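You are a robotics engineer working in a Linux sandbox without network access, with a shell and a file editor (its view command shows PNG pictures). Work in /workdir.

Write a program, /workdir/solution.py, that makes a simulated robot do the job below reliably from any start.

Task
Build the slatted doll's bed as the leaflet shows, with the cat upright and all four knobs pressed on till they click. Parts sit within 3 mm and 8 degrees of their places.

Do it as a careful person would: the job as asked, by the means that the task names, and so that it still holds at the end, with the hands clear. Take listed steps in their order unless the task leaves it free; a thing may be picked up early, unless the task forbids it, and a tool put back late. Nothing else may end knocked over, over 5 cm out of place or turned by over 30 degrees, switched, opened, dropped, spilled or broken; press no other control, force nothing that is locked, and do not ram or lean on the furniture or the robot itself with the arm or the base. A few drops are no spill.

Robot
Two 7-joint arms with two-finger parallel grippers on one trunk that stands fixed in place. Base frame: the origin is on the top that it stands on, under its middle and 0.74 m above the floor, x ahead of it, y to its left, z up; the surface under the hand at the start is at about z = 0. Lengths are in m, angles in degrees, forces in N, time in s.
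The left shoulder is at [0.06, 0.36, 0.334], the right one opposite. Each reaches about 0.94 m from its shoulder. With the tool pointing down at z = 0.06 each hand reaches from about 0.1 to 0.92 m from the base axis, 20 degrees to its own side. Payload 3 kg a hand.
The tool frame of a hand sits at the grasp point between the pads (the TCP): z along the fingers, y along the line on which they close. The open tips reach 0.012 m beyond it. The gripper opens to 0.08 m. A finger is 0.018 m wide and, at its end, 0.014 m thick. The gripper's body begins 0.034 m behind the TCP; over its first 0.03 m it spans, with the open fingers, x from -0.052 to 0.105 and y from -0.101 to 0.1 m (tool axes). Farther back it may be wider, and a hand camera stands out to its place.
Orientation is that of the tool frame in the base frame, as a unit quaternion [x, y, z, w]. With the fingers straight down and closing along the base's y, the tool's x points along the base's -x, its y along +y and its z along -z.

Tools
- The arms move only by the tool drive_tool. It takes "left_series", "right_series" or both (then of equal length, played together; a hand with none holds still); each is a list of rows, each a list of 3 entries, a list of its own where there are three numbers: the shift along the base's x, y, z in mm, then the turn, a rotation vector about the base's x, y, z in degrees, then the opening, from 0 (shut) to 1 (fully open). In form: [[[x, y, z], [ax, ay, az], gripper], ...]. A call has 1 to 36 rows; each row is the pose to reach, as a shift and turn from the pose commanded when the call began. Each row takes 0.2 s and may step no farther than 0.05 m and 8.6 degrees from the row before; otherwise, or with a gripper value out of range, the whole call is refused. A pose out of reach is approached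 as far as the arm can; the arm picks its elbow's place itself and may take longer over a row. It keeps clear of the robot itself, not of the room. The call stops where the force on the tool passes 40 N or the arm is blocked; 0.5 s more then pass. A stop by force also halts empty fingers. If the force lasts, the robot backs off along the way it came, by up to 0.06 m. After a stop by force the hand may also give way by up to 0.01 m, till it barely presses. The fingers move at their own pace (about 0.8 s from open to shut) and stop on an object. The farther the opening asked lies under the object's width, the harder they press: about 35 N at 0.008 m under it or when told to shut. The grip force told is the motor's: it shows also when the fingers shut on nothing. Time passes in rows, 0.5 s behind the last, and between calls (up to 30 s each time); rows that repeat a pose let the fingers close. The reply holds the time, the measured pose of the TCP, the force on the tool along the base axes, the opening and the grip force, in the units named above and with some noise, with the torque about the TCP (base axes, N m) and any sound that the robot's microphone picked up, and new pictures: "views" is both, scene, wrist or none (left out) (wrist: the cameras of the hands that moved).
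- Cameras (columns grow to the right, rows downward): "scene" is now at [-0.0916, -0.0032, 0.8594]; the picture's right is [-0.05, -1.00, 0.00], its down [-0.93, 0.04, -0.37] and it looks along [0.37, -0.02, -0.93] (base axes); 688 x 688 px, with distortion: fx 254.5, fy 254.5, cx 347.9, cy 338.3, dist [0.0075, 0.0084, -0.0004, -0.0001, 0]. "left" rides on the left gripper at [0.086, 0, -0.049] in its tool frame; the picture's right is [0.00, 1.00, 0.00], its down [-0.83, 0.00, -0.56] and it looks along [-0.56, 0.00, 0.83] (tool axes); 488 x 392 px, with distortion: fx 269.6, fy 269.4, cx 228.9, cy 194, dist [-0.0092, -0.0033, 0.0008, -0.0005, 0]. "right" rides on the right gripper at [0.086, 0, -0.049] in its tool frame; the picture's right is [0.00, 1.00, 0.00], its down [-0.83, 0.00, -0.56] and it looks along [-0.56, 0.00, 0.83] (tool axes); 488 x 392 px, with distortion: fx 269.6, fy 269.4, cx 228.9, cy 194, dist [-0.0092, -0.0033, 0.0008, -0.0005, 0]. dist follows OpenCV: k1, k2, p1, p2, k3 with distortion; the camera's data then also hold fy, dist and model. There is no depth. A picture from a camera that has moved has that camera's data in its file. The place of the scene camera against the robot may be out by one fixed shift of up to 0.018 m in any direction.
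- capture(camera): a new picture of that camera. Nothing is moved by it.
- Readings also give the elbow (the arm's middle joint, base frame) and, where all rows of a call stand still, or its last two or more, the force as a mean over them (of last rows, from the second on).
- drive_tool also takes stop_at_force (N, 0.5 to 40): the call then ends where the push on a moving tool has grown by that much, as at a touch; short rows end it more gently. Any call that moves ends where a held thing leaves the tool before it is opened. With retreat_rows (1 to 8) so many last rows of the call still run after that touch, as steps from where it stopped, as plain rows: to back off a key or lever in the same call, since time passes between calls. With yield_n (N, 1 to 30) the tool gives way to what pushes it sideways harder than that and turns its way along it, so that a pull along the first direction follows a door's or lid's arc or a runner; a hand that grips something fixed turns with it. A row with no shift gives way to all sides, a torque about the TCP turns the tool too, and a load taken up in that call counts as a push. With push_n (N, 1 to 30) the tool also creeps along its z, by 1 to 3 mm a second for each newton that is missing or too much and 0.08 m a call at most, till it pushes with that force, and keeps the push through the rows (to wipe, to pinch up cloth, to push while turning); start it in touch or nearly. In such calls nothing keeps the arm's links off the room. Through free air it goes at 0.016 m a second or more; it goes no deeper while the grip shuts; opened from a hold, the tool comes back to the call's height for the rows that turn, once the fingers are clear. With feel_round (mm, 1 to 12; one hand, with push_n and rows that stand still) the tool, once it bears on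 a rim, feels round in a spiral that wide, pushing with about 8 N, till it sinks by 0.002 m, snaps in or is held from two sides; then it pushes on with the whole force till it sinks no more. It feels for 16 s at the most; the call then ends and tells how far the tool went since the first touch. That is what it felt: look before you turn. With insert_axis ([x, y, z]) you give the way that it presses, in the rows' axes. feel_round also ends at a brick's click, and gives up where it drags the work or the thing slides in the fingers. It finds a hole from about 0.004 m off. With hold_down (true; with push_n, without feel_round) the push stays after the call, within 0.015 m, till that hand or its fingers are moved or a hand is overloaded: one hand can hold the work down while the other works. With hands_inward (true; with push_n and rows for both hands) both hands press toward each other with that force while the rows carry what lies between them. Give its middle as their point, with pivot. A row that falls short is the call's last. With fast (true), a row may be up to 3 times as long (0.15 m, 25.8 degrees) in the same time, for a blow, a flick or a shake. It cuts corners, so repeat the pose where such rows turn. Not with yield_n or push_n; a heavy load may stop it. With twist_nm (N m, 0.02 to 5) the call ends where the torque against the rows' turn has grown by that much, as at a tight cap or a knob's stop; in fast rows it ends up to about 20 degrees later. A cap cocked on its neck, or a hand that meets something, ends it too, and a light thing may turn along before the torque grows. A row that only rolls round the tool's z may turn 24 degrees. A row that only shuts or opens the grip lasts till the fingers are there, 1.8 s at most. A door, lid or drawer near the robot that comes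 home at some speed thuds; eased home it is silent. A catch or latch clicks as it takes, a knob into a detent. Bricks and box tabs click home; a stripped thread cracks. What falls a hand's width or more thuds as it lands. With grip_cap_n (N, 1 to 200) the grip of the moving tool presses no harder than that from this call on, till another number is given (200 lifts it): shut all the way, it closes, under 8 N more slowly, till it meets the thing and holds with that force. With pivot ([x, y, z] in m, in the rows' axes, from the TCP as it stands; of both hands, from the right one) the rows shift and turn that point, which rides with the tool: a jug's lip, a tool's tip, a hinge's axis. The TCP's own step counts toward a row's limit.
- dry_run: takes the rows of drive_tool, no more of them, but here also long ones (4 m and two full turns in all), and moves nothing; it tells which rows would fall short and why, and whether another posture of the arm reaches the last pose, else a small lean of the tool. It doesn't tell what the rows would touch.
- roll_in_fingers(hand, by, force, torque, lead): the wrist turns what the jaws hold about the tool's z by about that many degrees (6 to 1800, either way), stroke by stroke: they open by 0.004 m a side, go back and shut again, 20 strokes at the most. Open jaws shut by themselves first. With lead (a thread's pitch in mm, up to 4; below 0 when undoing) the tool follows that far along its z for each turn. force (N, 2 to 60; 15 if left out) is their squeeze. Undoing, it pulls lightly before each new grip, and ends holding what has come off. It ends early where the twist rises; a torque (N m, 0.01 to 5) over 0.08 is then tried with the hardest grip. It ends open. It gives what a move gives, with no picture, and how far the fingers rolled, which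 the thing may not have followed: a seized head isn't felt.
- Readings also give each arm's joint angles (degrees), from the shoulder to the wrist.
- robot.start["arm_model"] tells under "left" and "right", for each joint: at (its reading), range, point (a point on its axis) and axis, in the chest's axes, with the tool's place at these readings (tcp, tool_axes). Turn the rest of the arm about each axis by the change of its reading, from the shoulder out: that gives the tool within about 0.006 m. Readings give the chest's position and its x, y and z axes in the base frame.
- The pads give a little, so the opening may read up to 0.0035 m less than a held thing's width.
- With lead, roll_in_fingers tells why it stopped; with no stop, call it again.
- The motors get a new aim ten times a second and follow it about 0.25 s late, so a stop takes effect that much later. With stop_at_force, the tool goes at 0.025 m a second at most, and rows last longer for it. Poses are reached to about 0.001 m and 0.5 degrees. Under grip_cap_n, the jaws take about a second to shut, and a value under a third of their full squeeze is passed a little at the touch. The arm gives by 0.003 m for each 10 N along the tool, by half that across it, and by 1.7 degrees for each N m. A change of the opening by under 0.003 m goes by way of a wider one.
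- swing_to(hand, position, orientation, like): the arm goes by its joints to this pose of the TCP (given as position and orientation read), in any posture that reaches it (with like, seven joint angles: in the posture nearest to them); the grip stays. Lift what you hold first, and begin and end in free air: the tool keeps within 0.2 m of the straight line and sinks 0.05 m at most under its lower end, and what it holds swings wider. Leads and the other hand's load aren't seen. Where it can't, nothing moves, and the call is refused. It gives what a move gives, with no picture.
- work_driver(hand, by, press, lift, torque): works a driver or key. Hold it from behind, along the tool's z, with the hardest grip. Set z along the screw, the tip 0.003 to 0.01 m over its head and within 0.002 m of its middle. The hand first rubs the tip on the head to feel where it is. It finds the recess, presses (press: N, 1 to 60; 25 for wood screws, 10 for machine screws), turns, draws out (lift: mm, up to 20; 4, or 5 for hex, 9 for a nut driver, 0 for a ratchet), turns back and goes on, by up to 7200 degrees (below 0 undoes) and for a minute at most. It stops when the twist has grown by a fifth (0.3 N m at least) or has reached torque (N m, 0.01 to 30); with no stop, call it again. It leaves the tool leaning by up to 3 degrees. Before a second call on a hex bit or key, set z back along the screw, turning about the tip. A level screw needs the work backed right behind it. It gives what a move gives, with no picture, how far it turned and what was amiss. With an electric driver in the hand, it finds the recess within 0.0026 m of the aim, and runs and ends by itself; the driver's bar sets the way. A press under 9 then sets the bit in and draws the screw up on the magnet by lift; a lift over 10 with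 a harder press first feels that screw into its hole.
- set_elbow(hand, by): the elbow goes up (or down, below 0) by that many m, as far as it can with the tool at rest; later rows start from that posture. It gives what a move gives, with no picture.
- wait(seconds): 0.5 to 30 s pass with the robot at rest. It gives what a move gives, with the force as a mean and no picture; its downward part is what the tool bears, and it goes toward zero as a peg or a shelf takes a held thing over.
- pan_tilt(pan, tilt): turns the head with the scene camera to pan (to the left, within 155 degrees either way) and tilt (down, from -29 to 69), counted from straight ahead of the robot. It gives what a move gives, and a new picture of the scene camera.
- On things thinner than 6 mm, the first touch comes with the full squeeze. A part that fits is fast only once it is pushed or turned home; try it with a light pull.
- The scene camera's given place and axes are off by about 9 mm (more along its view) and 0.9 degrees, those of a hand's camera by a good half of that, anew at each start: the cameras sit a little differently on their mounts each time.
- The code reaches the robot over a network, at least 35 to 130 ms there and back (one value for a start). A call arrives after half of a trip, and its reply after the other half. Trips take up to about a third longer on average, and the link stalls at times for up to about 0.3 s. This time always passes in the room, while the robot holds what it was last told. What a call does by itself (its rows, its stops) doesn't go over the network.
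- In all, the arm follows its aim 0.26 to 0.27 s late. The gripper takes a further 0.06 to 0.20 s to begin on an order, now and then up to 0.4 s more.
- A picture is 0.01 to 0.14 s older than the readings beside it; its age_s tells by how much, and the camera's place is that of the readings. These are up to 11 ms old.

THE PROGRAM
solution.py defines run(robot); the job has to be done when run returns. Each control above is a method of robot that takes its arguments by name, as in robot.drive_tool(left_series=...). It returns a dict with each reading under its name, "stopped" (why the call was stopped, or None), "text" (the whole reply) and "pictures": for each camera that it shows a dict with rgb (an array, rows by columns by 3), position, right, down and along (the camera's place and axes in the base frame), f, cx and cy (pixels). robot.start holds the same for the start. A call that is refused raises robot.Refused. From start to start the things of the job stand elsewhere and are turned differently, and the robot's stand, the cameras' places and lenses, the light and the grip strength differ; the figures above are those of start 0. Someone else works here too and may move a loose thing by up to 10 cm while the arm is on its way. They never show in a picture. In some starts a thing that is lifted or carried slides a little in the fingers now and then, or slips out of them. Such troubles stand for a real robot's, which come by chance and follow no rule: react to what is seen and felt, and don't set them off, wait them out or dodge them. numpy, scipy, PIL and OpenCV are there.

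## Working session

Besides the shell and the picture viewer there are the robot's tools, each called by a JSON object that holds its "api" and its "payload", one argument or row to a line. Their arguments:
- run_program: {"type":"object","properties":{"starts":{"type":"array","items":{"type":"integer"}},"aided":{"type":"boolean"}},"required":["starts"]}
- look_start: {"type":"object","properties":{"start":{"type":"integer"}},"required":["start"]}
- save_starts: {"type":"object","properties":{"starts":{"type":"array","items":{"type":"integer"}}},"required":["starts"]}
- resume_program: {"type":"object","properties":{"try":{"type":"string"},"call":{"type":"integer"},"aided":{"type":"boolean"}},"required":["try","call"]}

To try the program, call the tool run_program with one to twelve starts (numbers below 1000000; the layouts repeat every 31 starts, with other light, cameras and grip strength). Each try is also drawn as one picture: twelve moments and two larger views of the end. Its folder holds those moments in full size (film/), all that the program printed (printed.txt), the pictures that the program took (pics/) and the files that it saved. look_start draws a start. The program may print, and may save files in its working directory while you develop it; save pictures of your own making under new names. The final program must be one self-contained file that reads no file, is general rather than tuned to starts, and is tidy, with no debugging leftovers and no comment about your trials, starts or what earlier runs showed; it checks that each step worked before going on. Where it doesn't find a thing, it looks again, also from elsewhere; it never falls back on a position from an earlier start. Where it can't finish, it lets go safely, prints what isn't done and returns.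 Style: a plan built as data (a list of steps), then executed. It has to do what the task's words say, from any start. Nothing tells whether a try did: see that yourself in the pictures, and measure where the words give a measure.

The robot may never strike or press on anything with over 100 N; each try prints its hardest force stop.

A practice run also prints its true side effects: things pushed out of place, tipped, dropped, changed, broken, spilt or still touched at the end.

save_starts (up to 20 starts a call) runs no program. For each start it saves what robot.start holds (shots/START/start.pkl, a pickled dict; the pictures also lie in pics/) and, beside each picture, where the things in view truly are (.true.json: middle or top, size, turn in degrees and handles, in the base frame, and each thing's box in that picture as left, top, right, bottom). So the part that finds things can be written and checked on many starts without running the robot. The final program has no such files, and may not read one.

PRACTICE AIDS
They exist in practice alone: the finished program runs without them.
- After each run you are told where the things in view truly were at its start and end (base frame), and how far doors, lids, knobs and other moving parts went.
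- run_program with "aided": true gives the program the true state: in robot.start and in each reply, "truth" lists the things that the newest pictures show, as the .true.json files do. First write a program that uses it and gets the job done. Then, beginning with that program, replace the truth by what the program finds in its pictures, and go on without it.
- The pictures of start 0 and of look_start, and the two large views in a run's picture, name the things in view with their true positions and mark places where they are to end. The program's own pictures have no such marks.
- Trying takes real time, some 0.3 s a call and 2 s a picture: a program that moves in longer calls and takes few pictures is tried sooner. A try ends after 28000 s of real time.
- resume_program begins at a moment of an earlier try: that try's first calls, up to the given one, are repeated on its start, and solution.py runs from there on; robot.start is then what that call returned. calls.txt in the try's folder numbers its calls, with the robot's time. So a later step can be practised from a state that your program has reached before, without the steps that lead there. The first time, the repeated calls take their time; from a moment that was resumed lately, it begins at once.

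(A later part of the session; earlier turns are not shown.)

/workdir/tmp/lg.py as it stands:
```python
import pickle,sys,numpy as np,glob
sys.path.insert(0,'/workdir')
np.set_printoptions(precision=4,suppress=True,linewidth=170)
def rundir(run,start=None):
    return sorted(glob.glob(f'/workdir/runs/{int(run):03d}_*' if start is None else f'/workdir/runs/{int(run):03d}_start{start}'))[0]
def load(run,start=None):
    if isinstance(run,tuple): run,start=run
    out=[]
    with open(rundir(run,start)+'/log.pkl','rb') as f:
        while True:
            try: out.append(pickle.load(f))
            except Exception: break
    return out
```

{"api": "run_program", "payload": {
  "starts": [3100,3101,3103,3104,3106,3108,3113,3114,3117,3119]
}}

```text
start 3100: the program ran to its end; ended at 1007 s after 593 calls; force stops 0; side effects: none; picture: runs/022_start3100/film.png
truly, at the start (base frame, m): doll bed frame middle [0.315, 0.071, 0.025], turned -93.0 degrees; bed lath middle [0.301, -0.094, 0.006], turned -90.0 degrees; bed lath middle [0.286, -0.163, 0.006], turned -95.0 degrees; bed lath middle [0.305, -0.217, 0.006], turned -90.0 degrees; bed lath middle [0.129, -0.014, 0.006], turned 0.0 degrees; bed lath middle [0.146, -0.214, 0.006], turned 174.0 degrees; headboard slat middle [0.346, 0.407, 0.06], turned -85.0 degrees; headboard slat middle [0.35, 0.356, 0.06], turned -85.0 degrees; headboard slat middle [0.354, 0.304, 0.06], turned -85.0 degrees; headboard slat middle [0.358, 0.252, 0.06], turned -85.0 degrees; footboard panel middle [0.29, 0.327, 0.04], turned -85.0 degrees; tall bed post middle [0.407, 0.412, 0.069], turned -85.0 degrees; tall bed post middle [0.412, 0.361, 0.069], turned -85.0 degrees; head rail middle [0.425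, -0.178, 0.008], turned -170.0 degrees; short bed post middle [0.474, 0.4, 0.043], turned -10.0 degrees; short bed post middle [0.187, 0.266, 0.043], turned -83.0 degrees
truly, at the end (base frame, m): doll bed frame middle [0.316, 0.071, 0.025], turned -93.0 degrees; bed lath middle [0.314, 0.031, 0.05], turned 87.0 degrees; bed lath middle [0.317, 0.071, 0.05], turned -93.0 degrees; bed lath middle [0.312, -0.009, 0.05], turned -93.0 degrees; bed lath middle [0.321, 0.151, 0.05], turned -93.0 degrees; bed lath middle [0.319, 0.111, 0.05], turned 87.0 degrees; headboard slat middle [0.283, 0.19, 0.088], turned -93.0 degrees; headboard slat middle [0.363, 0.186, 0.088], turned 87.0 degrees; headboard slat middle [0.31, 0.189, 0.088], turned 87.0 degrees; headboard slat middle [0.337, 0.187, 0.088], turned -93.0 degrees; footboard panel middle [0.309, -0.046, 0.068], turned 177.0 degrees; tall bed post middle [0.395, 0.183, 0.098], turned -93.0 degrees; tall bed post middle [0.251, 0.192, 0.098], turned -93.0 degrees; head rail middle [0.323, 0.188, 0.143], turned -94.0 degrees; short bed post middle [0.382, -0.05, 0.078], turned -93.0 degrees; short bed post middle [0.238, -0.041, 0.078], turned 177.0 degrees

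start 3101: the program ran to its end; ended at 367 s after 226 calls; force stops 0; side effects: none; picture: runs/022_start3101/film.png
truly, at the start (base frame, m): doll bed frame middle [0.34, -0.029, 0.025], turned -90.0 degrees; bed lath middle [0.175, -0.034, 0.006], turned 180.0 degrees; bed lath middle [0.592, -0.279, 0.006], turned -120.0 degrees; bed lath middle [0.288, -0.337, 0.006], turned -94.0 degrees; bed lath middle [0.13, -0.249, 0.006], turned 93.0 degrees; bed lath middle [0.299, -0.396, 0.006], turned -100.0 degrees; headboard slat middle [0.292, 0.307, 0.06], turned -97.0 degrees; headboard slat middle [0.286, 0.255, 0.06], turned -97.0 degrees; headboard slat middle [0.279, 0.204, 0.06], turned -97.0 degrees; headboard slat middle [0.273, 0.152, 0.06], turned -97.0 degrees; footboard panel middle [0.221, 0.24, 0.04], turned -97.0 degrees; tall bed post middle [0.354, 0.299, 0.069], turned -97.0 degrees; tall bed post middle [0.347, 0.247, 0.069], turned -97.0 degrees; short bed post middle [0.447, 0.149, 0.043], turned -20.0 degrees; short bed post middle [0.251, 0.407, 0.043], turned -81.0 degrees; foot rail middle [0.446, -0.316, 0.008], turned -152.0 degrees
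truly, at the end (base frame, m): doll bed frame middle [0.335, -0.037, 0.025], turned -90.0 degrees; bed lath middle [0.085, -0.053, 0.006], turned 177.0 degrees; bed lath middle [0.592, -0.279, 0.006], turned -120.0 degrees; bed lath middle [0.288, -0.337, 0.006], turned -94.0 degrees; bed lath middle [0.335, 0.003, 0.05], turned 90.0 degrees; bed lath middle [0.564, -0.424, 0.006], turned 180.0 degrees; headboard slat middle [0.292, 0.307, 0.06], turned -97.0 degrees; headboard slat middle [0.286, 0.255, 0.06], turned -97.0 degrees; headboard slat middle [0.279, 0.204, 0.06], turned -97.0 degrees; headboard slat middle [0.273, 0.152, 0.06], turned -97.0 degrees; footboard panel middle [0.221, 0.24, 0.04], turned -97.0 degrees; tall bed post middle [0.354, 0.299, 0.069], turned -97.0 degrees; tall bed post middle [0.347, 0.247, 0.069], turned -97.0 degrees; head rail middle [0.144, -0.47, 0.008], turned -77.0 degrees; short bed post middle [0.447, 0.149, 0.043], turned -20.0 degrees; short bed post middle [0.251, 0.407, 0.043], turned -81.0 degrees
TROUBLE lay the laths in the frame Trouble('it went wrong too often')

start 3103: the program ran to its end; ended at 987 s after 518 calls; force stops 0; side effects: none; picture: runs/022_start3103/film.png
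truly, at the start (base frame, m): doll bed frame middle [0.315, 0.17, 0.025], turned -90.0 degrees; bed lath middle [0.265, 0.005, 0.006], turned -92.0 degrees; bed lath middle [0.265, -0.065, 0.006], turned -100.0 degrees; bed lath middle [0.164, 0.119, 0.006], turned 171.0 degrees; bed lath middle [0.212, -0.154, 0.006], turned -87.0 degrees; bed lath middle [0.255, -0.238, 0.006], turned -87.0 degrees; headboard slat middle [0.333, 0.52, 0.06], turned -88.0 degrees; headboard slat middle [0.335, 0.469, 0.06], turned -88.0 degrees; headboard slat middle [0.337, 0.417, 0.06], turned -88.0 degrees; headboard slat middle [0.34, 0.365, 0.06], turned -88.0 degrees; footboard panel middle [0.274, 0.443, 0.04], turned -88.0 degrees; tall bed post middle [0.395, 0.523, 0.069], turned -88.0 degrees; tall bed post middle [0.397, 0.471, 0.069], turned -88.0 degrees; head rail middle [0.413, -0.143, 0.008], turned -3.0 degrees; short bed post middle [0.46, 0.494, 0.043], turned -19.0 degrees; foot rail middle [0.487, -0.062, 0.008], turned 1.0 degrees
truly, at the end (base frame, m): doll bed frame middle [0.313, 0.17, 0.025], turned -90.0 degrees; bed lath middle [0.313, 0.131, 0.05], turned -90.0 degrees; bed lath middle [0.313, 0.21, 0.05], turned 90.0 degrees; bed lath middle [0.313, 0.25, 0.05], turned -90.0 degrees; bed lath middle [0.313, 0.091, 0.05], turned -90.0 degrees; bed lath middle [0.313, 0.17, 0.05], turned -90.0 degrees; headboard slat middle [0.353, 0.287, 0.088], turned -90.0 degrees; headboard slat middle [0.272, 0.287, 0.088], turned -90.0 degrees; headboard slat middle [0.327, 0.287, 0.088], turned -90.0 degrees; headboard slat middle [0.299, 0.287, 0.088], turned -90.0 degrees; footboard panel middle [0.313, 0.053, 0.068], turned 0.0 degrees; tall bed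 post middle [0.241, 0.287, 0.098], turned -90.0 degrees; head rail middle [0.313, 0.288, 0.143], turned -90.0 degrees; short bed post middle [0.242, 0.054, 0.078], turned 90.0 degrees; short bed post middle [0.386, 0.053, 0.078], turned -179.0 degrees; foot rail middle [0.314, 0.054, 0.103], turned 90.0 degrees

start 3104: the program ran to its end; ended at 948 s after 594 calls; force stops 0; side effects: none; picture: runs/022_start3104/film.png
truly, at the start (base frame, m): doll bed frame middle [0.329, -0.045, 0.025], turned -92.0 degrees; bed lath middle [0.307, -0.255, 0.006], turned -88.0 degrees; bed lath middle [0.299, -0.337, 0.006], turned 93.0 degrees; bed lath middle [0.083, -0.19, 0.006], turned -32.0 degrees; bed lath middle [0.31, -0.478, 0.006], turned 89.0 degrees; bed lath middle [0.315, -0.403, 0.006], turned -84.0 degrees; headboard slat middle [0.258, 0.356, 0.06], turned -98.0 degrees; headboard slat middle [0.251, 0.304, 0.06], turned -98.0 degrees; headboard slat middle [0.244, 0.253, 0.06], turned -98.0 degrees; headboard slat middle [0.237, 0.201, 0.06], turned -98.0 degrees; footboard panel middle [0.186, 0.289, 0.04], turned -98.0 degrees; tall bed post middle [0.319, 0.348, 0.069], turned -98.0 degrees; tall bed post middle [0.312, 0.296, 0.069], turned -98.0 degrees; head rail middle [0.434, -0.324, 0.008], turned -10.0 degrees; short bed post middle [0.483, 0.314, 0.043], turned 42.0 degrees; short bed post middle [0.207, 0.14, 0.043], turned -154.0 degrees
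truly, at the end (base frame, m): doll bed frame middle [0.328, -0.049, 0.025], turned -93.0 degrees; bed lath middle [0.328, -0.049, 0.05], turned -93.0 degrees; bed lath middle [0.326, -0.089, 0.05], turned 87.0 degrees; bed lath middle [0.324, -0.129, 0.05], turned -93.0 degrees; bed lath middle [0.333, 0.03, 0.05], turned -93.0 degrees; bed lath middle [0.331, -0.01, 0.05], turned -93.0 degrees; headboard slat middle [0.348, 0.067, 0.088], turned -93.0 degrees; headboard slat middle [0.294, 0.07, 0.088], turned -93.0 degrees; headboard slat middle [0.375, 0.065, 0.088], turned 87.0 degrees; headboard slat middle [0.321, 0.068, 0.088], turned -93.0 degrees; footboard panel middle [0.473, 0.281, 0.003], turned 91.0 degrees; tall bed post middle [0.407, 0.064, 0.098], turned -3.0 degrees; tall bed post middle [0.263, 0.071, 0.098], turned -3.0 degrees; head rail middle [0.334, 0.067, 0.143], turned -93.0 degrees; short bed post middle [0.393, -0.17, 0.078], turned -3.0 degrees; short bed post middle [0.25, -0.162, 0.078], turned 87.0 degrees
TROUBLE stand the cat panel between them Trouble('it went wrong too often')

start 3106: the program ran to its end; ended at 1128 s after 610 calls; force stops 0; side effects: none; picture: runs/022_start3106/film.png
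truly, at the start (base frame, m): doll bed frame middle [0.315, -0.13, 0.025], turned -90.0 degrees; bed lath middle [0.049, -0.213, 0.006], turned -7.0 degrees; bed lath middle [0.317, -0.374, 0.006], turned -92.0 degrees; bed lath middle [0.311, -0.417, 0.006], turned -88.0 degrees; bed lath middle [0.255, -0.469, 0.006], turned -89.0 degrees; bed lath middle [0.235, -0.547, 0.006], turned -80.0 degrees; headboard slat middle [0.328, 0.238, 0.06], turned -82.0 degrees; headboard slat middle [0.335, 0.186, 0.06], turned -82.0 degrees; headboard slat middle [0.343, 0.135, 0.06], turned -82.0 degrees; headboard slat middle [0.35, 0.083, 0.06], turned -82.0 degrees; footboard panel middle [0.277, 0.154, 0.04], turned -82.0 degrees; tall bed post middle [0.389, 0.247, 0.069], turned -82.0 degrees; tall bed post middle [0.396, 0.195, 0.069], turned -82.0 degrees; head rail middle [0.439, -0.346, 0.008], turned 180.0 degrees; short bed post middle [0.123, -0.006, 0.043], turned -100.0 degrees; short bed post middle [0.181, -0.088, 0.043], turned -92.0 degrees
truly, at the end (base frame, m): doll bed frame middle [0.31, -0.132, 0.025], turned -89.0 degrees; bed lath middle [0.311, -0.212, 0.05], turned 91.0 degrees; bed lath middle [0.325, -0.172, 0.006], turned -89.0 degrees; bed lath middle [0.308, -0.052, 0.05], turned -89.0 degrees; bed lath middle [0.31, -0.132, 0.05], turned -89.0 degrees; bed lath middle [0.309, -0.093, 0.05], turned -89.0 degrees; footboard panel middle [0.312, -0.249, 0.068], turned 1.0 degrees; tall bed post middle [0.236, -0.016, 0.098], turned -180.0 degrees; head rail middle [0.308, -0.015, 0.143], turned -89.0 degrees; short bed post middle [0.24, -0.251, 0.078], turned -88.0 degrees; short bed post middle [0.384, -0.247, 0.078], turned -179.0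 degrees; foot rail middle [0.312, -0.248, 0.103], turned -89.0 degrees; ball knob middle [0.236, -0.016, 0.168], turned -96.0 degrees; flat knob middle [0.24, -0.251, 0.12], turned 51.0 degrees; flat knob middle [0.384, -0.247, 0.12], turned -109.0 degrees; doll bed leaflet middle [0.619, -0.08, 0.133], turned -90.0 degrees

start 3108: the program ran to its end; ended at 821 s after 398 calls; force stops 0; side effects: none; picture: runs/022_start3108/film.png
truly, at the start (base frame, m): doll bed frame middle [0.285, 0.165, 0.025], turned -103.0 degrees; bed lath middle [0.321, -0.027, 0.006], turned -91.0 degrees; bed lath middle [0.3, -0.065, 0.006], turned -88.0 degrees; bed lath middle [0.326, -0.104, 0.006], turned -90.0 degrees; bed lath middle [0.163, -0.186, 0.006], turned 40.0 degrees; bed lath middle [0.342, -0.211, 0.006], turned 48.0 degrees; headboard slat middle [0.292, 0.511, 0.06], turned -86.0 degrees; headboard slat middle [0.295, 0.459, 0.06], turned -86.0 degrees; headboard slat middle [0.298, 0.407, 0.06], turned -86.0 degrees; headboard slat middle [0.301, 0.355, 0.06], turned -86.0 degrees; footboard panel middle [0.234, 0.432, 0.04], turned -86.0 degrees; tall bed post middle [0.353, 0.515, 0.069], turned -86.0 degrees; tall bed post middle [0.357, 0.463, 0.069], turned -86.0 degrees; head rail middle [0.436, -0.096, 0.008], turned -3.0 degrees; short bed post middle [0.448, 0.287, 0.043], turned 58.0 degrees; foot rail middle [0.568, -0.057, 0.008], turned 90.0 degrees
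truly, at the end (base frame, m): doll bed frame middle [0.278, 0.151, 0.025], turned -103.0 degrees; bed lath middle [0.295, 0.23, 0.05], turned -103.0 degrees; bed lath middle [0.26, 0.074, 0.05], turned 77.0 degrees; bed lath middle [0.278, 0.152, 0.05], turned 77.0 degrees; bed lath middle [0.269, 0.113, 0.05], turned -103.0 degrees; bed lath middle [0.287, 0.19, 0.05], turned 78.0 degrees; headboard slat middle [0.343, 0.256, 0.088], turned 78.0 degrees; headboard slat middle [0.264, 0.274, 0.088], turned -103.0 degrees; headboard slat middle [0.317, 0.262, 0.088], turned -103.0 degrees; headboard slat middle [0.29, 0.269, 0.088], turned -103.0 degrees; footboard panel middle [0.232, 0.429, 0.04], turned -86.0 degrees; tall bed post middle [0.373, 0.25, 0.098], turned 168.0 degrees; tall bed post middle [0.233, 0.281, 0.098], turned -13.0 degrees; head rail middle [0.303, 0.266, 0.143], turned -102.0 degrees; short bed post middle [0.323, 0.021, 0.078], turned 167.0 degrees; short bed post middle [0.182, 0.052, 0.078], turned -103.0 degrees
TROUBLE stand the cat panel between them Trouble('it went wrong too often')

start 3113: the program ran to its end; ended at 994 s after 527 calls; force stops 0; side effects: none; picture: runs/022_start3113/film.png
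truly, at the start (base frame, m): doll bed frame middle [0.255, -0.057, 0.025], turned 92.0 degrees; bed lath middle [0.277, -0.247, 0.006], turned -100.0 degrees; bed lath middle [0.253, -0.313, 0.006], turned 96.0 degrees; bed lath middle [0.305, -0.373, 0.006], turned -96.0 degrees; bed lath middle [0.271, -0.43, 0.006], turned -87.0 degrees; bed lath middle [0.299, -0.514, 0.006], turned -98.0 degrees; headboard slat middle [0.325, 0.27, 0.06], turned -90.0 degrees; headboard slat middle [0.325, 0.218, 0.06], turned -90.0 degrees; headboard slat middle [0.325, 0.166, 0.06], turned -90.0 degrees; headboard slat middle [0.325, 0.114, 0.06], turned -90.0 degrees; footboard panel middle [0.263, 0.195, 0.04], turned -90.0 degrees; tall bed post middle [0.387, 0.27, 0.069], turned -90.0 degrees; tall bed post middle [0.387, 0.218, 0.069], turned -90.0 degrees; head rail middle [0.607, -0.361, 0.008], turned -174.0 degrees; short bed post middle [0.398, 0.314, 0.043], turned -60.0 degrees; short bed post middle [0.153, 0.205, 0.043], turned 4.0 degrees
truly, at the end (base frame, m): doll bed frame middle [0.259, -0.059, 0.025], turned 89.0 degrees; bed lath middle [0.259, -0.099, 0.05], turned -91.0 degrees; bed lath middle [0.257, -0.139, 0.05], turned 89.0 degrees; bed lath middle [0.259, -0.059, 0.05], turned -91.0 degrees; bed lath middle [0.259, -0.019, 0.05], turned -91.0 degrees; bed lath middle [0.26, 0.021, 0.05], turned 89.0 degrees; headboard slat middle [0.217, -0.175, 0.088], turned -91.0 degrees; headboard slat middle [0.271, -0.176, 0.088], turned -91.0 degrees; headboard slat middle [0.244, -0.176, 0.088], turned -91.0 degrees; headboard slat middle [0.298, -0.176, 0.088], turned 89.0 degrees; footboard panel middle [0.26, 0.058, 0.068], turned -1.0 degrees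; tall bed post middle [0.33, -0.177, 0.098], turned -1.0 degrees; tall bed post middle [0.186, -0.175, 0.098], turned 179.0 degrees; head rail middle [0.258, -0.176, 0.143], turned -91.0 degrees; short bed post middle [0.188, 0.059, 0.078], turned -1.0 degrees; short bed post middle [0.332, 0.057, 0.078], turned 89.0 degrees

start 3114: the program ran to its end; ended at 1056 s after 540 calls; force stops 0; side effects: none; picture: runs/022_start3114/film.png
truly, at the start (base frame, m): doll bed frame middle [0.324, -0.052, 0.025], turned -89.0 degrees; bed lath middle [0.334, -0.223, 0.006], turned -89.0 degrees; bed lath middle [0.305, -0.266, 0.006], turned -91.0 degrees; bed lath middle [0.204, -0.316, 0.006], turned 100.0 degrees; bed lath middle [0.259, -0.374, 0.006], turned -81.0 degrees; bed lath middle [0.36, -0.457, 0.006], turned -94.0 degrees; headboard slat middle [0.314, 0.325, 0.06], turned -98.0 degrees; headboard slat middle [0.306, 0.274, 0.06], turned -98.0 degrees; headboard slat middle [0.299, 0.222, 0.06], turned -98.0 degrees; headboard slat middle [0.291, 0.171, 0.06], turned -98.0 degrees; footboard panel middle [0.242, 0.26, 0.04], turned -98.0 degrees; tall bed post middle [0.375, 0.316, 0.069], turned -98.0 degrees; tall bed post middle [0.368, 0.265, 0.069], turned -98.0 degrees; head rail middle [0.438, -0.308, 0.008], turned 0.0 degrees; short bed post middle [0.468, 0.281, 0.043], turned 146.0 degrees; short bed post middle [0.102, -0.003, 0.043], turned -174.0 degrees
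truly, at the end (base frame, m): doll bed frame middle [0.324, -0.049, 0.025], turned -89.0 degrees; bed lath middle [0.324, -0.009, 0.05], turned 91.0 degrees; bed lath middle [0.325, -0.089, 0.05], turned -89.0 degrees; bed lath middle [0.323, 0.031, 0.05], turned 90.0 degrees; bed lath middle [0.325, -0.129, 0.05], turned -89.0 degrees; bed lath middle [0.324, -0.049, 0.05], turned -89.0 degrees; headboard slat middle [0.363, 0.068, 0.088], turned 91.0 degrees; headboard slat middle [0.282, 0.068, 0.088], turned -89.0 degrees; headboard slat middle [0.309, 0.068, 0.088], turned -89.0 degrees; headboard slat middle [0.337, 0.068, 0.088], turned -89.0 degrees; footboard panel middle [0.325, -0.166, 0.068], turned 0.0 degrees; tall bed post middle [0.412, 0.126, 0.062], turned -4.0 degrees; tall bed post middle [0.274, 0.135, 0.026], turned -2.0 degrees; head rail middle [0.345, 0.177, 0.048], turned -176.0 degrees; short bed post middle [0.397, -0.165, 0.078], turned 0.0 degrees; short bed post middle [0.253, -0.166, 0.078], turned -179.0 degrees
TROUBLE press the flat knobs on at the foot Trouble('it went wrong too often')

start 3117: the program ran to its end; ended at 367 s after 178 calls; force stops 0; side effects: none; picture: runs/022_start3117/film.png
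truly, at the start (base frame, m): doll bed frame middle [0.352, 0.15, 0.025], turned -89.0 degrees; bed lath middle [0.628, -0.063, 0.006], turned -139.0 degrees; bed lath middle [0.159, -0.019, 0.006], turned 95.0 degrees; bed lath middle [0.356, -0.109, 0.006], turned -91.0 degrees; bed lath middle [0.15, -0.242, 0.006], turned -21.0 degrees; bed lath middle [0.313, -0.203, 0.006], turned -62.0 degrees; headboard slat middle [0.348, 0.551, 0.06], turned -90.0 degrees; headboard slat middle [0.348, 0.499, 0.06], turned -90.0 degrees; headboard slat middle [0.348, 0.447, 0.06], turned -90.0 degrees; headboard slat middle [0.349, 0.395, 0.06], turned -90.0 degrees; footboard panel middle [0.286, 0.476, 0.04], turned -90.0 degrees; tall bed post middle [0.41, 0.552, 0.069], turned -90.0 degrees; tall bed post middle [0.41, 0.5, 0.069], turned -90.0 degrees; head rail middle [0.347, -0.067, 0.008], turned 91.0 degrees; short bed post middle [0.193, 0.251, 0.043], turned -72.0 degrees; short bed post middle [0.199, 0.347, 0.043], turned 47.0 degrees
truly, at the end (base frame, m): doll bed frame middle [0.35, 0.183, 0.025], turned -82.0 degrees; bed lath middle [0.344, 0.223, 0.05], turned 98.0 degrees; bed lath middle [0.362, 0.105, 0.05], turned 98.0 degrees; bed lath middle [0.431, 0.012, 0.01], turned -86.0 degrees; bed lath middle [0.326, 0.176, 0.006], turned 27.0 degrees; bed lath middle [0.356, 0.144, 0.05], turned 98.0 degrees; headboard slat middle [0.348, 0.551, 0.06], turned -90.0 degrees; headboard slat middle [0.348, 0.499, 0.06], turned -90.0 degrees; headboard slat middle [0.348, 0.447, 0.06], turned -90.0 degrees; headboard slat middle [0.349, 0.395, 0.06], turned -90.0 degrees; footboard panel middle [0.286, 0.476, 0.04], turned -90.0 degrees; tall bed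 post middle [0.41, 0.552, 0.069], turned -90.0 degrees; tall bed post middle [0.41, 0.5, 0.069], turned -90.0 degrees; head rail middle [0.383, 0.027, 0.008], turned 94.0 degrees; short bed post middle [0.191, -0.1, 0.043], turned 45.0 degrees; short bed post middle [0.199, 0.347, 0.043], turned 47.0 degrees
TROUBLE lay the laths in the frame Trouble('it went wrong too often')

start 3119: the program ran to its end; ended at 909 s after 536 calls; force stops 0; side effects: none; picture: runs/022_start3119/film.png
truly, at the start (base frame, m): doll bed frame middle [0.315, 0.07, 0.025], turned -90.0 degrees; bed lath middle [0.154, 0.046, 0.006], turned -19.0 degrees; bed lath middle [0.301, -0.167, 0.006], turned -89.0 degrees; bed lath middle [0.286, -0.224, 0.006], turned -93.0 degrees; bed lath middle [0.268, -0.266, 0.006], turned -90.0 degrees; bed lath middle [0.29, -0.342, 0.006], turned -105.0 degrees; headboard slat middle [0.292, 0.407, 0.06], turned -95.0 degrees; headboard slat middle [0.287, 0.356, 0.06], turned -95.0 degrees; headboard slat middle [0.283, 0.304, 0.06], turned -95.0 degrees; headboard slat middle [0.278, 0.252, 0.06], turned -95.0 degrees; footboard panel middle [0.223, 0.338, 0.04], turned -95.0 degrees; tall bed post middle [0.353, 0.402, 0.069], turned -95.0 degrees; tall bed post middle [0.349, 0.35, 0.069], turned -95.0 degrees; head rail middle [0.415, -0.299, 0.008], turned 176.0 degrees; short bed post middle [0.49, 0.472, 0.043], turned 103.0 degrees; short bed post middle [0.436, 0.348, 0.043], turned -146.0 degrees
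truly, at the end (base frame, m): doll bed frame middle [0.313, 0.065, 0.025], turned -90.0 degrees; bed lath middle [0.313, 0.105, 0.05], turned 90.0 degrees; bed lath middle [0.312, 0.065, 0.05], turned 90.0 degrees; bed lath middle [0.313, 0.145, 0.05], turned -90.0 degrees; bed lath middle [0.312, -0.014, 0.05], turned -90.0 degrees; bed lath middle [0.312, 0.026, 0.05], turned -90.0 degrees; headboard slat middle [0.3, 0.182, 0.088], turned -90.0 degrees; headboard slat middle [0.327, 0.182, 0.088], turned -90.0 degrees; headboard slat middle [0.273, 0.182, 0.088], turned -90.0 degrees; footboard panel middle [0.223, 0.338, 0.04], turned -95.0 degrees; tall bed post middle [0.241, 0.183, 0.098], turned -90.0 degrees; head rail middle [0.313, 0.183, 0.143], turned -91.0 degrees; short bed post middle [0.383, -0.052, 0.078], turned 0.0 degrees; short bed post middle [0.24, -0.052, 0.078], turned 90.0 degrees; foot rail middle [0.49, -0.28, 0.008], turned -179.0 degrees; ball knob middle [0.467, -0.058, 0.017], turned -114.0 degrees
TROUBLE stand the cat panel between them Trouble('it went wrong too often')
```

```bash
cd /workdir; cat runs/022_start3100/log.txt | cut -c1-330; echo; echo; cat runs/022_start3103/log.txt | cut -c1-330
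```

```text
calibrated 0.98 8 81.5
{}

short post rest r 82 c7.8 seen 0.69 [0.1 0.5] refused seen 0.67 [ 0.4 -0.5] w-0.2  down [0.3 0.4 0.2]
lath [40.  0.] l 136 c3.6 seen 0.68 [1.5 0. ] seen 0.61 [-0.5 -0.2] w-0.8  | frame 0.95 [ 0.3 -0.2] 0.07 > [ 0.4 -0.4  0.6]
lath [-40.   0.] l 178 c8.9 seen 0.71 [ 1.1 -1.6] seen 0.75 [-1.1  1.6] w-0.7  | frame 0.92 [0.2 0.3] 0.02 > [-0.2 -0.1  4.6] feel 7 [-1.  -0.3  0.5]
lath [0. 0.] l 221 c1.5 seen 0.75 [ 0.2 -0.5] seen 0.60 [0.6 0.5] w-0.9  | frame 0.91 [0.8 0.1] 0.0 > [ 0.  -0.   0.1]
lath [80.  0.] l 247 c3.1 seen 0.52 [ 0.6 -0.2] seen 0.62 [0.1 0.1] w-0.7  | frame 0.97 [ 0.1 -0.2] 0.01 > [-0.3 -0.1  0.5]
lath [-80.   0.] r 273 c18.2 seen 0.75 [0.6 0.6] seen 0.59 [-0.1  0.7] w-1.0  | frame 0.86 [-0.3 -0.3] 0.17 > [ 0.2 -0.2  0.7]
 CHECK frame 0.95 | 0.90 [ 0.1  0.5 -0.1] [-0.1  0.1  0. ] | 0.89 [ 1.   0.  -1.3] [-0.   0.2  0. ] | 0.93 [ 0.4  0.3 -0.9] [-0.1  0.1  0. ] | 0.95 [ 0.1  0.1 -0.4] [-0.4  0.1  0. ] | 0.88 [ 1.   0.2 -1.5] [-0.4  0.1  0.1]
tall post [-117.  -72.] r 312 c0.8 seen 0.73 [ 0.7 -0.2] seen 0.79 [-0.4  0.1] w-0.8  Fz 0.1 | frame 0.95 [-0.6 -0.1] 0.01 > [-0.1  0.1  0. ]
tall post [-117.   72.] l 342 c1.3 seen 0.65 [0.7 0.3] seen 0.74 [-0.3 -0.2] w-0.5  Fz -1.2 | frame 0.92 [0.4 0. ] 0.1 > [-0.1 -0.4  0.1]
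 CHECK frame 0.94 | 0.91 [-0.2  0.2  0.3] [0.1 0.1 0. ] | 0.73 [-0.2  0.1 -0.3] [0. 0. 0.]
slat [-117.   14.] r 377 c0.5 seen 0.76 [-0.  -2.5] seen 0.65 [-2.   1.9] w-0.8  Fz -0.5 | frame 0.97 [0.4 0.1] 0.0 > [-0.6  0.6 14.1] feel 19 [-1.7  0.4 -1.4]
slat [-117.  -14.] r 434 c0.0 seen 0.81 [ 0.4 -1.9] seen 0.62 [-2.   1.8] w-0.1  Fz -0.2 | frame 0.92 [-0.3 -0.2] 0.04 > [ 0.1  1.  15. ] feel 4 [1.2 0.5 0.1]
slat [-117.   40.] r 467 c0.0 seen 0.73 [-0.1 -0.7] seen 0.68 [-2.   1.7] w-0.4  Fz -0.3 | frame 0.91 [0.1 0. ] 0.02 > [0.5 0.7 0. ]
slat [-117.  -40.] l 498 c6.0 seen 0.54 [0.1 0.5] seen 0.61 [1.4 0.1] w-0.7  Fz -0.5 | frame 0.85 [0.3 0.4] 0.13 > [ 0.4  0.2 14.2] feel 4 [ 0.4 -0.3 -0.3]
 CHECK frame 0.92 | 0.87 [-0.   0.3 -1.7] [-0. -0. -0.] | 0.97 [-0.1  0.2 -1.5] [-0.1 -0.   0. ] | 0.79 [ 0.1 -0.3 -1. ] [ 0.2  0.  -0. ] | 0.73 [ 0.1  0.5 -1.1] [-0.1  0.   0. ]
head rail [-117.    0.] r 540 c0.2 seen 0.82 [0.6 0.5] seen 0.84 [ 0.  -0.3] w-0.7  | frame 0.81 [0.3 0. ] 0.06 > [-0.  -0.1 -0. ]
 CHECK frame 0.94 | 0.90 [0.7 0.4 0.3] [-0.   0.1 -0. ]
short post [117.  72.] l 580 c0.0 seen 0.53 [ 1.  -0.1] seen 0.70 [ 0.1 -0.2] w-0.6  | frame 0.92 [ 0.1 -0.1] 0.25 > [-0.1  0.1  0.2]
short post [117. -72.] r 614 c2.0 seen 0.71 [-0.5 -0.1] seen 0.71 [1.1 0.1] w-0.4  | frame 0.96 [0.3 0.1] 0.11 > [ 0.8 -0.2 13.2] feel 4 [ 0.2 -0.2 -0.8]
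 CHECK frame 0.98 | 0.90 [-0.1 -0.1 -0.3] [-0.1 -0.  -0. ] | 0.84 [-0.1  0.3 -0.6] [-0. -0.  0.]
panel [117.   0.] l 654 c15.1 seen 0.77 [-0.3  0.4] refused refused refused refused
 ! there is no free way for the left arm

panel [117.   0.] l 707 c15.5 seen 0.77 [0.1 0.1] refused refused refused refused
 ! there is no free way for the left arm

panel [117.   0.] l 737 c16.5 seen 0.77 [0. 1.] seen 0.78 [-0.  -1.1] w-0.2  Fz 0.2 | frame 0.92 [0.3 0.1] 0.16 > [ 0.1 -0.1  0.3]
 CHECK frame 0.72 | 0.71 [-0.4 -0.3  1.1] [-0.1 -0.   0. ]
foot rail [117.   0.] r 779 c1.6 seen 0.79 [0.9 0.1] seen 0.94 [-0.2  0. ] w-0.6  | frame 0.98 [ 0.1 -0.3] 0.01 > [0.6 0.3 0.1]
 CHECK frame 0.96 | 0.84 [0.4 0.4 0.6] [-0.1  0.  -0.1]
ball knob [-117.   72.] r 813 c0.0 seen 0.72 [0.5 0.1] seen 0.74 [-0.  -0.1] w-1.9  | frame 0.96 [-0.2  0.2] 0.02 > [ 0.3 -0.1 -0.1] press 6 0.0 5.8 None [] press 10 0.0 9.0 None [] press 15 -0.2 14.4 None [] press 22 -1.6 22.3 None [] press 30 -2.5 30.9 None []
ball knob [-117.  -72.] r 856 c0.8 seen 0.71 [0.3 0.2] seen 0.73 [0.3 0.2] w-1.5  | frame 0.79 [ 0. -0.] 0.03 > [-0.3  0.1 -0.2] press 6 -0.1 6.9 None [] press 10 -0.1 9.3 None [] press 15 -0.3 14.6 None [] press 22 -0.7 22.5 None [] press 30 -9.8 23.8 None ['heard: pop']
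 CHECK frame 0.90 | 0.85 [ 0.   0.2 -0.7] [-0.2  0.   0. ] | 0.67 [-0.1  0.1  1.2] [0. 0. 0.]
flat knob [117.  72.] l 902 c0.2 seen 0.79 [ 1.2 -0.6] seen 0.77 [-0.4  0.7] w-0.7  | frame 0.94 [0.4 0.1] 0.03 > [ 0.1 -0.3  0.1] press 6 -0.1 8.3 None [] press 10 -0.3 10.4 None [] press 15 -0.5 15.1 None [] press 22 -0.8 23.1 None [] press 30 -0.9 30.3 None []
flat knob [117. -72.] r 955 c0.4 seen 0.84 [1.3 0.2] seen 0.75 [-0.3  0.1] w-0.7  | frame 0.94 [-0.3 -0.8] 0.02 > [0.4 0.3 0.2] press 6 -0.4 5.7 None [] press 10 -0.2 9.5 None [] press 15 -1.3 13.6 None [] press 22 -1.4 21.1 None [] press 30 -1.5 28.9 None []
 CHECK frame 0.97 | 0.97 [-0.   0.4  1.2] [-0.1  0.  -0. ] | 0.92 [-0.1  0.1  0.3] [0. 0. 0.]


calibrated 0.92 8 89.9
{}

lath [-80.   0.] r 90 c6.3 seen 0.65 [-0.9  0.5] seen 0.69 [0.4 0.9] w-1.1  | frame 0.96 [-0.  -0.2] 0.04 > [0.2 0.3 0.6]
lath [40.  0.] r 156 c4.6 seen 0.71 [1.  0.2] seen 0.66 [-0.5  0. ] w-1.2  | frame 0.97 [-0.2  0.4] 0.1 > [0.7 0.2 0.2]
lath [80.  0.] l 184 c6.3 seen 0.74 [-0.1  0.1] seen 0.67 [-1.5  0.2] w-0.8  | frame 1.00 [ 0.3 -0. ] 0.08 > [-0.2 -0.4  0.5]
lath [-40.   0.] r 219 c1.6 seen 0.72 [-0.3  0. ] seen 0.70 [ 0.5 -0.5] w-1.5  | frame 0.86 [ 0.2 -0.1] 0.04 > [0.7 0.3 5. ] feel 3 [ 0.9 -0.3 -0.1]
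lath [0. 0.] l 257 c7.7 seen 0.35 [0.2 0.5] seen 0.61 [ 0.5 -1. ] w-0.9  | frame 0.91 [-0.2 -0.4] 0.11 > [ 0.  -0.2  0.1]
 CHECK frame 0.99 | 0.64 [-0.1 -0.1 -0.1] [-0.5 -0.  -0. ] | 0.65 [-0.6 -0.7 -0.1] [ 0.4  0.  -0.1] | 0.69 [-0.8 -0.6 -2.3] [-0.4 -0.  -0.1] | 0.64 [-0.1 -0.   0.1] [-0.3  0.  -0. ] | 0.66 [-0.2 -0.7 -0.4] [ 0.2  0.  -0. ]
tall post [-117.   72.] l 294 c1.5 seen 0.80 [ 0.7 -1.8] seen 0.74 [-0.6  0.7] w-0.5  Fz -0.1 | frame 0.94 [0.5 0.1] 0.02 > [ 0.5 -0.2 14.2] feel 5 [ 0.1 -1.1  0. ]
tall post [-117.  -72.] l 330 c7.1 seen 0.75 [-0.3 -0.9] seen 0.72 [-0.  0.] w-0.8  Fz 0.2 | frame 0.82 [-0.5  0.5] 0.06 > [0.1 0.3 0. ]
 CHECK frame 0.96 | 0.84 [-0.   0.6 -0.2] [0.2 0.  0. ] | 0.85 [-0.1  0.   0.2] [-0.1  0.   0. ]
slat [-117.  -14.] r 362 c2.2 seen 0.78 [ 0.4 -1.9] seen 0.57 [-1.6  1.7] w-0.9  Fz -0.7 | frame 0.93 [ 0.5 -0.6] 0.06 > [-0.1  0.5  0.2]
slat [-117.   14.] l 402 c3.3 seen 0.69 [-0.1 -0.3] seen 0.76 [4.3 0.2] w-0.7  Fz -0.3 | frame 0.82 [ 0.6 -0. ] 0.07 > [-0.4  0.2 16. ] feel 9 [ 3.9  0.3 -0.3]
slat [-117.   40.] l 448 c1.6 seen 0.66 [0.  1.6] seen 0.63 [-1.3 -1.7] w-0.5  Fz -1.0 | frame 0.90 [-0.6  0.6] 0.06 > [-0.3  0.8 14.5] feel 20 [-1.  -1.2 -0.4]
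slat [-117.  -40.] l 495 c6.7 seen 0.64 [-0.4 -0.3] seen 0.66 [-0.4  0.8] w-0.7  Fz 0.2 | frame 0.85 [-1.7 -0. ] 0.55 > [0.1 0.2 0.1]
 CHECK frame 0.93 | 0.92 [-0.1 -0.4 -1.8] [-0.  0.  0.] | 0.93 [-0.1  0.3 -1.7] [ 0.1  0.  -0. ] | 0.81 [ 0.1 -0.3 -1.7] [ 0.2  0.  -0. ] | 0.79 [ 0.1 -0.  -1.3] [-0.  0.  0.]
head rail [-117.    0.] r 533 c1.2 seen 0.88 [ 0.5 -0. ] seen 0.86 [ 0.4 -0.1] w-0.8  | frame 0.90 [0.4 0.3] 0.01 > [-0.2  0.1 -0.1]
 CHECK frame 0.93 | 0.89 [ 0.7 -0.1  0.9] [-0.2  0.2 -0. ]
short post [117.  72.] l 572 c0.1 seen 0.65 [ 0.4 -1. ] seen 0.58 [-0.5  0.1] w-0.7  | frame 0.96 [-0.1 -0.8] 0.09 > [-0.1 -0.1  0.3]
short post [117. -72.] l 606 c11.7 seen 0.70 [0.5 0.1] seen 0.67 [-0.3  0.3] w-0.6  refused refused refused | frame 0.97 [0.4 0.6] 0.05 > [ 0.1 -0.2 13.4] feel 7 [1.1 0.8 0.1]
 CHECK frame 0.93 | 0.75 [ 0.   0.4 -0.2] [-0.4  0.   0. ] | 0.79 [0.2 0.2 0.3] [ 0.1  0.  -0. ]
panel [117.   0.] l 652 c11.7 seen 0.79 [-1.3  1.5] seen 0.57 [ 0.4 -0. ] w-0.5  Fz -0.5
 ! there is no free way for the left arm

panel [117.   0.] l 678 c6.0
 ! there is no free way for the left arm

panel rest l 678 c2.0 down [-1.1 -0.9 -0.1]
panel [117.   0.] r 700 c0.0 seen 0.51 [-2.7  0.7] seen 0.80 [0.1 0.1] w-0.6  | frame 0.88 [-0.3 -0.2] 0.07 > [ 0.7  0.1 14.3] feel 9 [-2.3 -1.5  0.2]
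 CHECK frame 0.91 | 0.69 [ 0.5 -0.7  0.6] [-0.3  0.   0. ]
foot rail [117.   0.] r 749 c0.2 seen 0.73 [ 0.1 -0.6] seen 0.92 [ 0.4 -0.1] w-0.5  | frame 0.95 [-0.   0.1] 0.27 > [-0.5  0.3  0.1]
 CHECK frame 0.92 | 0.95 [ 0.1 -0.4  0.8] [ 0.1 -0.   0. ]
ball knob [-117.   72.] r 784 c0.0 seen 0.71 [ 0.3 -0.1] seen 0.52 [-0.2 -0.4] w-2.7  | frame 0.75 [ 0.  -0.2] 0.06 > [ 0.4 -0.  -0.3] press 6 -0.1 5.2 None [] press 10 -0.1 9.9 None [] press 15 0.1 14.5 None [] press 22 0.0 21.7 None [] press 30 -0.3 30.8 None []
ball knob [-117.  -72.] r 839 c3.8 seen 0.71 [0.2 0.3] seen 0.56 [-0.3 -1. ] w-2.3  | frame 0.79 [-0.  0.] 0.18 > [ 0.1 -0.1 -0.3] press 6 0.1 5.4 None [] press 10 0.0 11.7 None [] press 15 -0.1 14.6 None [] press 22 -0.3 23.7 None [] press 30 -1.2 33.0 None []
 CHECK frame 0.87 | 0.82 [-0.   0.4  0. ] [-0.3  0.   0. ] | 0.79 [-0.1  0.3  0.3] [ 0.2 -0.  -0. ]
flat knob [117. -72.] r 885 c2.1 seen 0.82 [0.3 0. ] seen 0.71 [ 0.3 -0.4] w-0.8  | frame 0.74 [-0.   0.2] 0.1 > [ 0.3  0.2 -0.1] press 6 0.0 5.6 None [] press 10 0.0 11.2 None [] press 15 -0.1 14.0 None [] press 22 -0.3 21.6 None [] press 30 -3.3 31.3 None []
flat knob [117.  72.] l 937 c1.4 seen 0.75 [1.3 0. ] seen 0.82 [-0.8 -0.2] w-1.1  | frame 0.94 [0.3 0.5] 0.05 > [ 0.7 -0.4 -0.3] press 6 -0.1 7.5 None [] press 10 -0.1 13.1 None [] press 15 -0.2 14.6 None [] press 22 -0.7 21.5 None [] press 30 -1.4 31.0 None []
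 CHECK frame 0.76 | 0.99 [ 0.   0.3 -0.8] [ 0. -0. -0.] | 0.96 [-0.1  0.6 -0.3] [ 0.1  0.  -0. ]
```

View /workdir/runs/022_start3100/film.png

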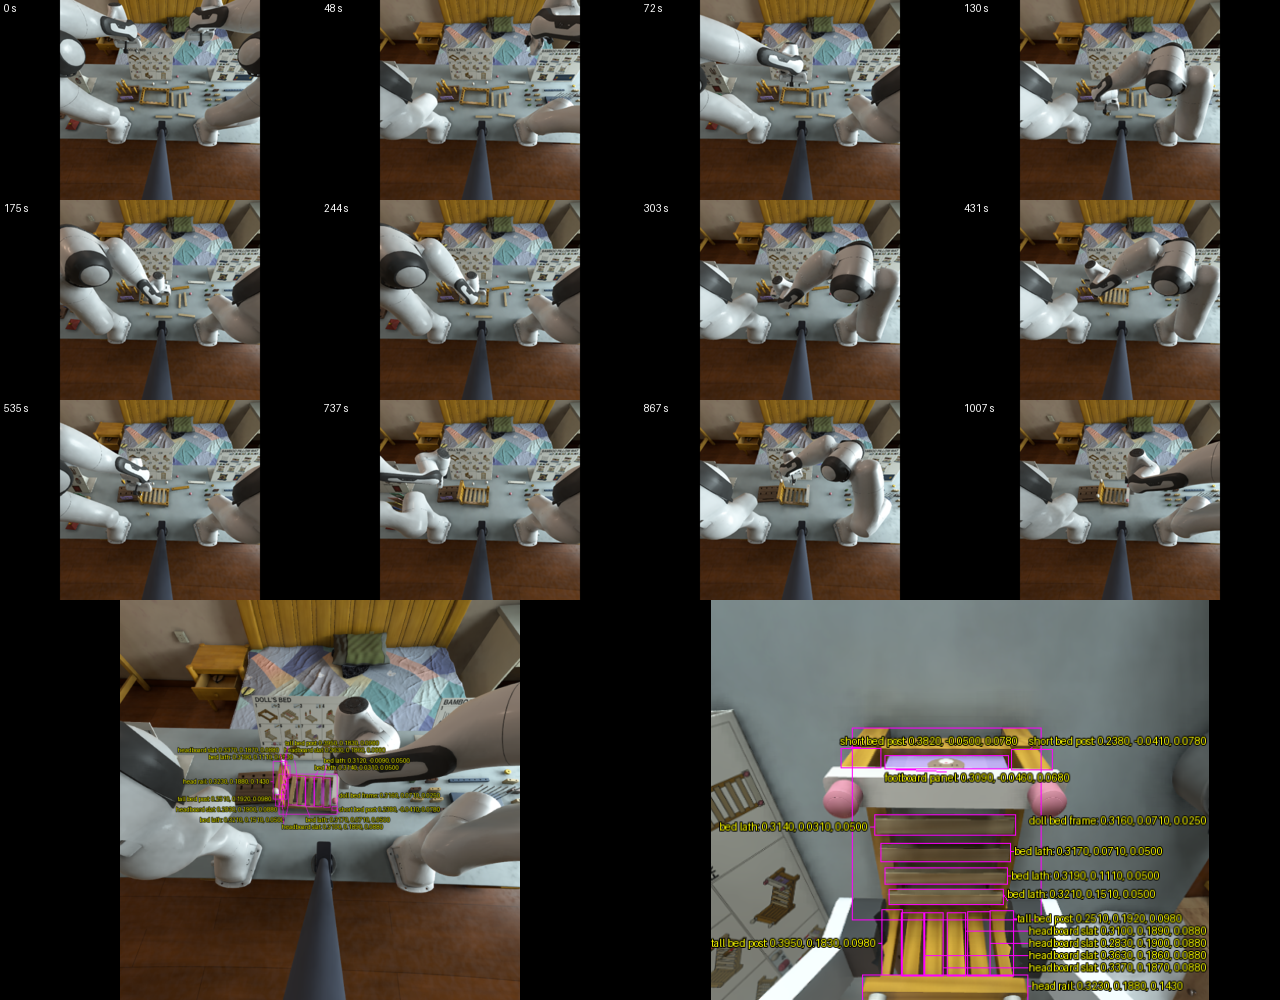

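```bash
cd /workdir/tmp; cat > h1.py <<'E'
from lg import *
run=int(sys.argv[1])
for d in sorted(glob.glob(f'/workdir/runs/{run:03d}_*')):
    s=int(d.split('start')[-1]); L=load(run,s)
    for i,(n,kw,r) in enumerate(L):
        h=[l for l in r.get('text','').splitlines() if l.startswith('heard')]
        if h:
            hand=kw.get('hand') or ('left' if 'left_series' in kw else 'right')
            print(s,i,round(r['t']),n,{k:v for k,v in kw.items() if k in('push_n','stop_at_force','feel_round')},h,np.round(r[hand+'_position'],3),r[hand+'_ft_force'],(r['stopped'] or '')[:40])
E
python h1.py 22; cd ..; for s in 3101 3117; do echo "== $s"; cut -c1-260 runs/022_start$s/log.txt; echo; done
```

```text
3100 502 842 drive_tool {'stop_at_force': 4} ['heard: snap'] [0.394 0.183 0.176] [-0.1, 0.6, 0.2] stopped in row 21 (right hand): the forc
3100 528 884 drive_tool {'stop_at_force': 4} ['heard: snap'] [0.252 0.192 0.175] [-0.3, -0.1, 0.6] stopped in row 21 (right hand): the forc
3100 533 895 drive_tool {'push_n': 30} ['heard: pop'] [0.25  0.197 0.165] [1.8, -4.0, 23.8] 
3100 555 941 drive_tool {'stop_at_force': 4} ['heard: snap'] [ 0.381 -0.05   0.124] [0.6, 0.3, 0.9] stopped in row 21 (left hand): the force
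3100 561 953 drive_tool {} ['heard: pop'] [ 0.382 -0.051  0.123] [-0.8, -0.8, -0.3] 
3100 584 992 drive_tool {'stop_at_force': 4} ['heard: snap'] [ 0.237 -0.04   0.124] [0.0, -0.2, -0.8] stopped in row 20 (right hand): the forc
3100 590 1004 drive_tool {} ['heard: pop'] [ 0.238 -0.039  0.123] [-0.6, -0.4, -0.4] 
3103 432 824 drive_tool {'stop_at_force': 4} ['heard: snap'] [0.385 0.287 0.176] [-0.1, -0.5, 0.8] stopped in row 22 (right hand): the forc
3103 457 867 drive_tool {'stop_at_force': 4} ['heard: snap'] [0.247 0.289 0.175] [0.6, -0.2, 0.6] stopped in row 22 (right hand): the forc
3103 484 922 drive_tool {'stop_at_force': 4} ['heard: snap'] [0.238 0.052 0.128] [-1.5, -0.9, 0.3] stopped in row 21 (right hand): the forc
3103 509 970 drive_tool {'stop_at_force': 4} ['heard: snap'] [0.387 0.054 0.126] [0.4, 0.4, 1.6] stopped in row 21 (left hand): the force
3106 526 973 drive_tool {'stop_at_force': 4} ['heard: snap'] [ 0.235 -0.016  0.175] [-1.3, 0.4, -0.3] stopped in row 21 (right hand): the forc
3106 548 1014 drive_tool {'stop_at_force': 4} ['heard: snap'] [ 0.378 -0.014  0.176] [-0.4, -0.4, 0.8] stopped in row 22 (right hand): the forc
3106 577 1072 drive_tool {'stop_at_force': 4} ['heard: snap'] [ 0.384 -0.247  0.126] [-0.8, -1.0, -0.2] stopped in row 21 (left hand): the force
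3106 601 1112 drive_tool {'stop_at_force': 4} ['heard: snap'] [ 0.242 -0.251  0.127] [0.5, 0.3, 1.0] stopped in row 22 (left hand): the force
3113 444 834 drive_tool {'stop_at_force': 4} ['heard: snap'] [ 0.329 -0.177  0.176] [-0.2, 0.1, -0.6] stopped in row 22 (left hand): the force
3113 466 873 drive_tool {'stop_at_force': 4} ['heard: snap'] [ 0.184 -0.173  0.175] [0.0, 0.2, 1.3] stopped in row 21 (left hand): the force
3113 471 884 drive_tool {'push_n': 30} ['heard: pop'] [ 0.186 -0.187  0.167] [-3.0, 3.0, 26.8] 
3113 493 926 drive_tool {'stop_at_force': 4} ['heard: snap'] [0.333 0.057 0.126] [-0.2, -0.2, 1.7] stopped in row 21 (right hand): the forc
3113 518 976 drive_tool {'stop_at_force': 4} ['heard: snap'] [0.189 0.059 0.128] [0.2, -0.7, 0.8] stopped in row 22 (right hand): the forc
3114 445 873 drive_tool {'stop_at_force': 4} ['heard: snap'] [0.396 0.069 0.176] [-0.7, -0.1, 0.8] stopped in row 22 (left hand): the force
3114 470 917 drive_tool {'stop_at_force': 4} ['heard: snap'] [0.252 0.066 0.176] [0.2, 0.3, 0.8] stopped in row 21 (left hand): the force
3114 485 952 swing_to {} ['heard: pop, thud'] [0.497 0.083 0.114] [0.2, -0.4, -0.4] 
== 3101
calibrated 0.98 8 84.0
{}

lath [-40.   0.] l 84 c5.0 seen 0.65 [0.1 0.4] seen -0.00 [-3.6  2. ]
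 ! a lath is not where it was

lath [40.  0.] r 121 c4.7 seen 0.67 [0.3 0. ] seen 0.65 [-0.3 -0. ] w-0.6  | frame 0.99 [-0.   0.3] 0.08 > [ 0.5 -0.2  5.4] feel 4 [ 0.6 -1.1  5.4] feel 5 [-1.9 -3.9  5.4] | frame 0.99 [-2.1 -3.7] 0.35 > [ 0.6 -0.2  7.1] feel 7 [-4.3 -0.9  5.2] feel 8 [-3.  -5
 ! a lath would not go in

lath rest r 183 c2.6 down [ 0.5 -0.3  5. ]
lath [-40.   0.] l 194 c16.3 refused refused refused refused  look: there is no free way for the left arm
 seen 0.48 [-0.3  0.3] seen 0.72 [ 0.4 -1.1] w-1.2  | frame 0.96 [-4.3 -5. ] 0.53 > [0.7 0.  3.1] feel 11 [ 1.5  0.4 -0.2]
lath [40.  0.] l 255 c1.6 seen 0.31 [0.4 0.9]
 ! a lath is not where it was

lath [80.  0.] l 273 c10.5 refused refused refused refused  look: there is no free way for the left arm
 seen 0.63 [-1.8  1.4] refused refused refused refused
 ! there is no free way for the left arm

lath [-80.   0.] r 321 c17.5 seen 0.67 [ 0.3 -1.2] refused refused refused refused
 ! there is no free way for the right arm

== 3117
calibrated 0.98 8 87.0
{}

short post rest r 87 c7.6 seen 0.75 [-1.   0.2] seen 0.68 [0.4 0.4] w-0.1  down [ 0.3 -0.8  0. ]
lath [0. 0.] l 149 c8.2 seen 0.63 [0.7 0.1] seen 0.83 [-1.3 -0.3] w-0.8  | frame 0.20 [ 3.4 -7.5] 3.99
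 ! the frame is not where it was

lath [0. 0.] l 200 c1.5
 DROPPED 206.2 [0.398 0.184 0.121] stopped (left hand): the held thing left the tool; the commanded pose is now the measured one

lath [-40.   0.] r 214 c0.4 seen 0.54 [0.3 0.1] seen 0.02 [-4.9 -5.2]
 ! a lath is not where it was

lath [-40.   0.] r 245 c0.4 seen 0.57 [-1.   0.5] seen 0.61 [ 1.1 -0.8] w-0.7  | frame 0.92 [-0.3 -0.2] 0.02 > [ 0.2 -0.5  0.1]
lath [40.  0.] l 280 c0.6 seen 0.69 [ 0.3 -0.2] seen 0.57 [0.2 0.2] w-0.5  | frame 0.90 [-0.3 -0. ] 0.09 > [0.7 0.5 0.1]
lath [80.  0.] l 321 c5.4 seen 0.66 [-0.9 -0.5] seen 0.62 [2.1 0.7] w-0.9  | frame 0.99 [0.4 0.5] 0.02 > [1.6 0.4 5.3] feel 6 [ 4.7 -0.6  2.2] feel 14 [ 2.1 -2.6 -0.3]
 ! no hand can bring a lath to its seat

 ! no hand can bring a lath to its seat
```

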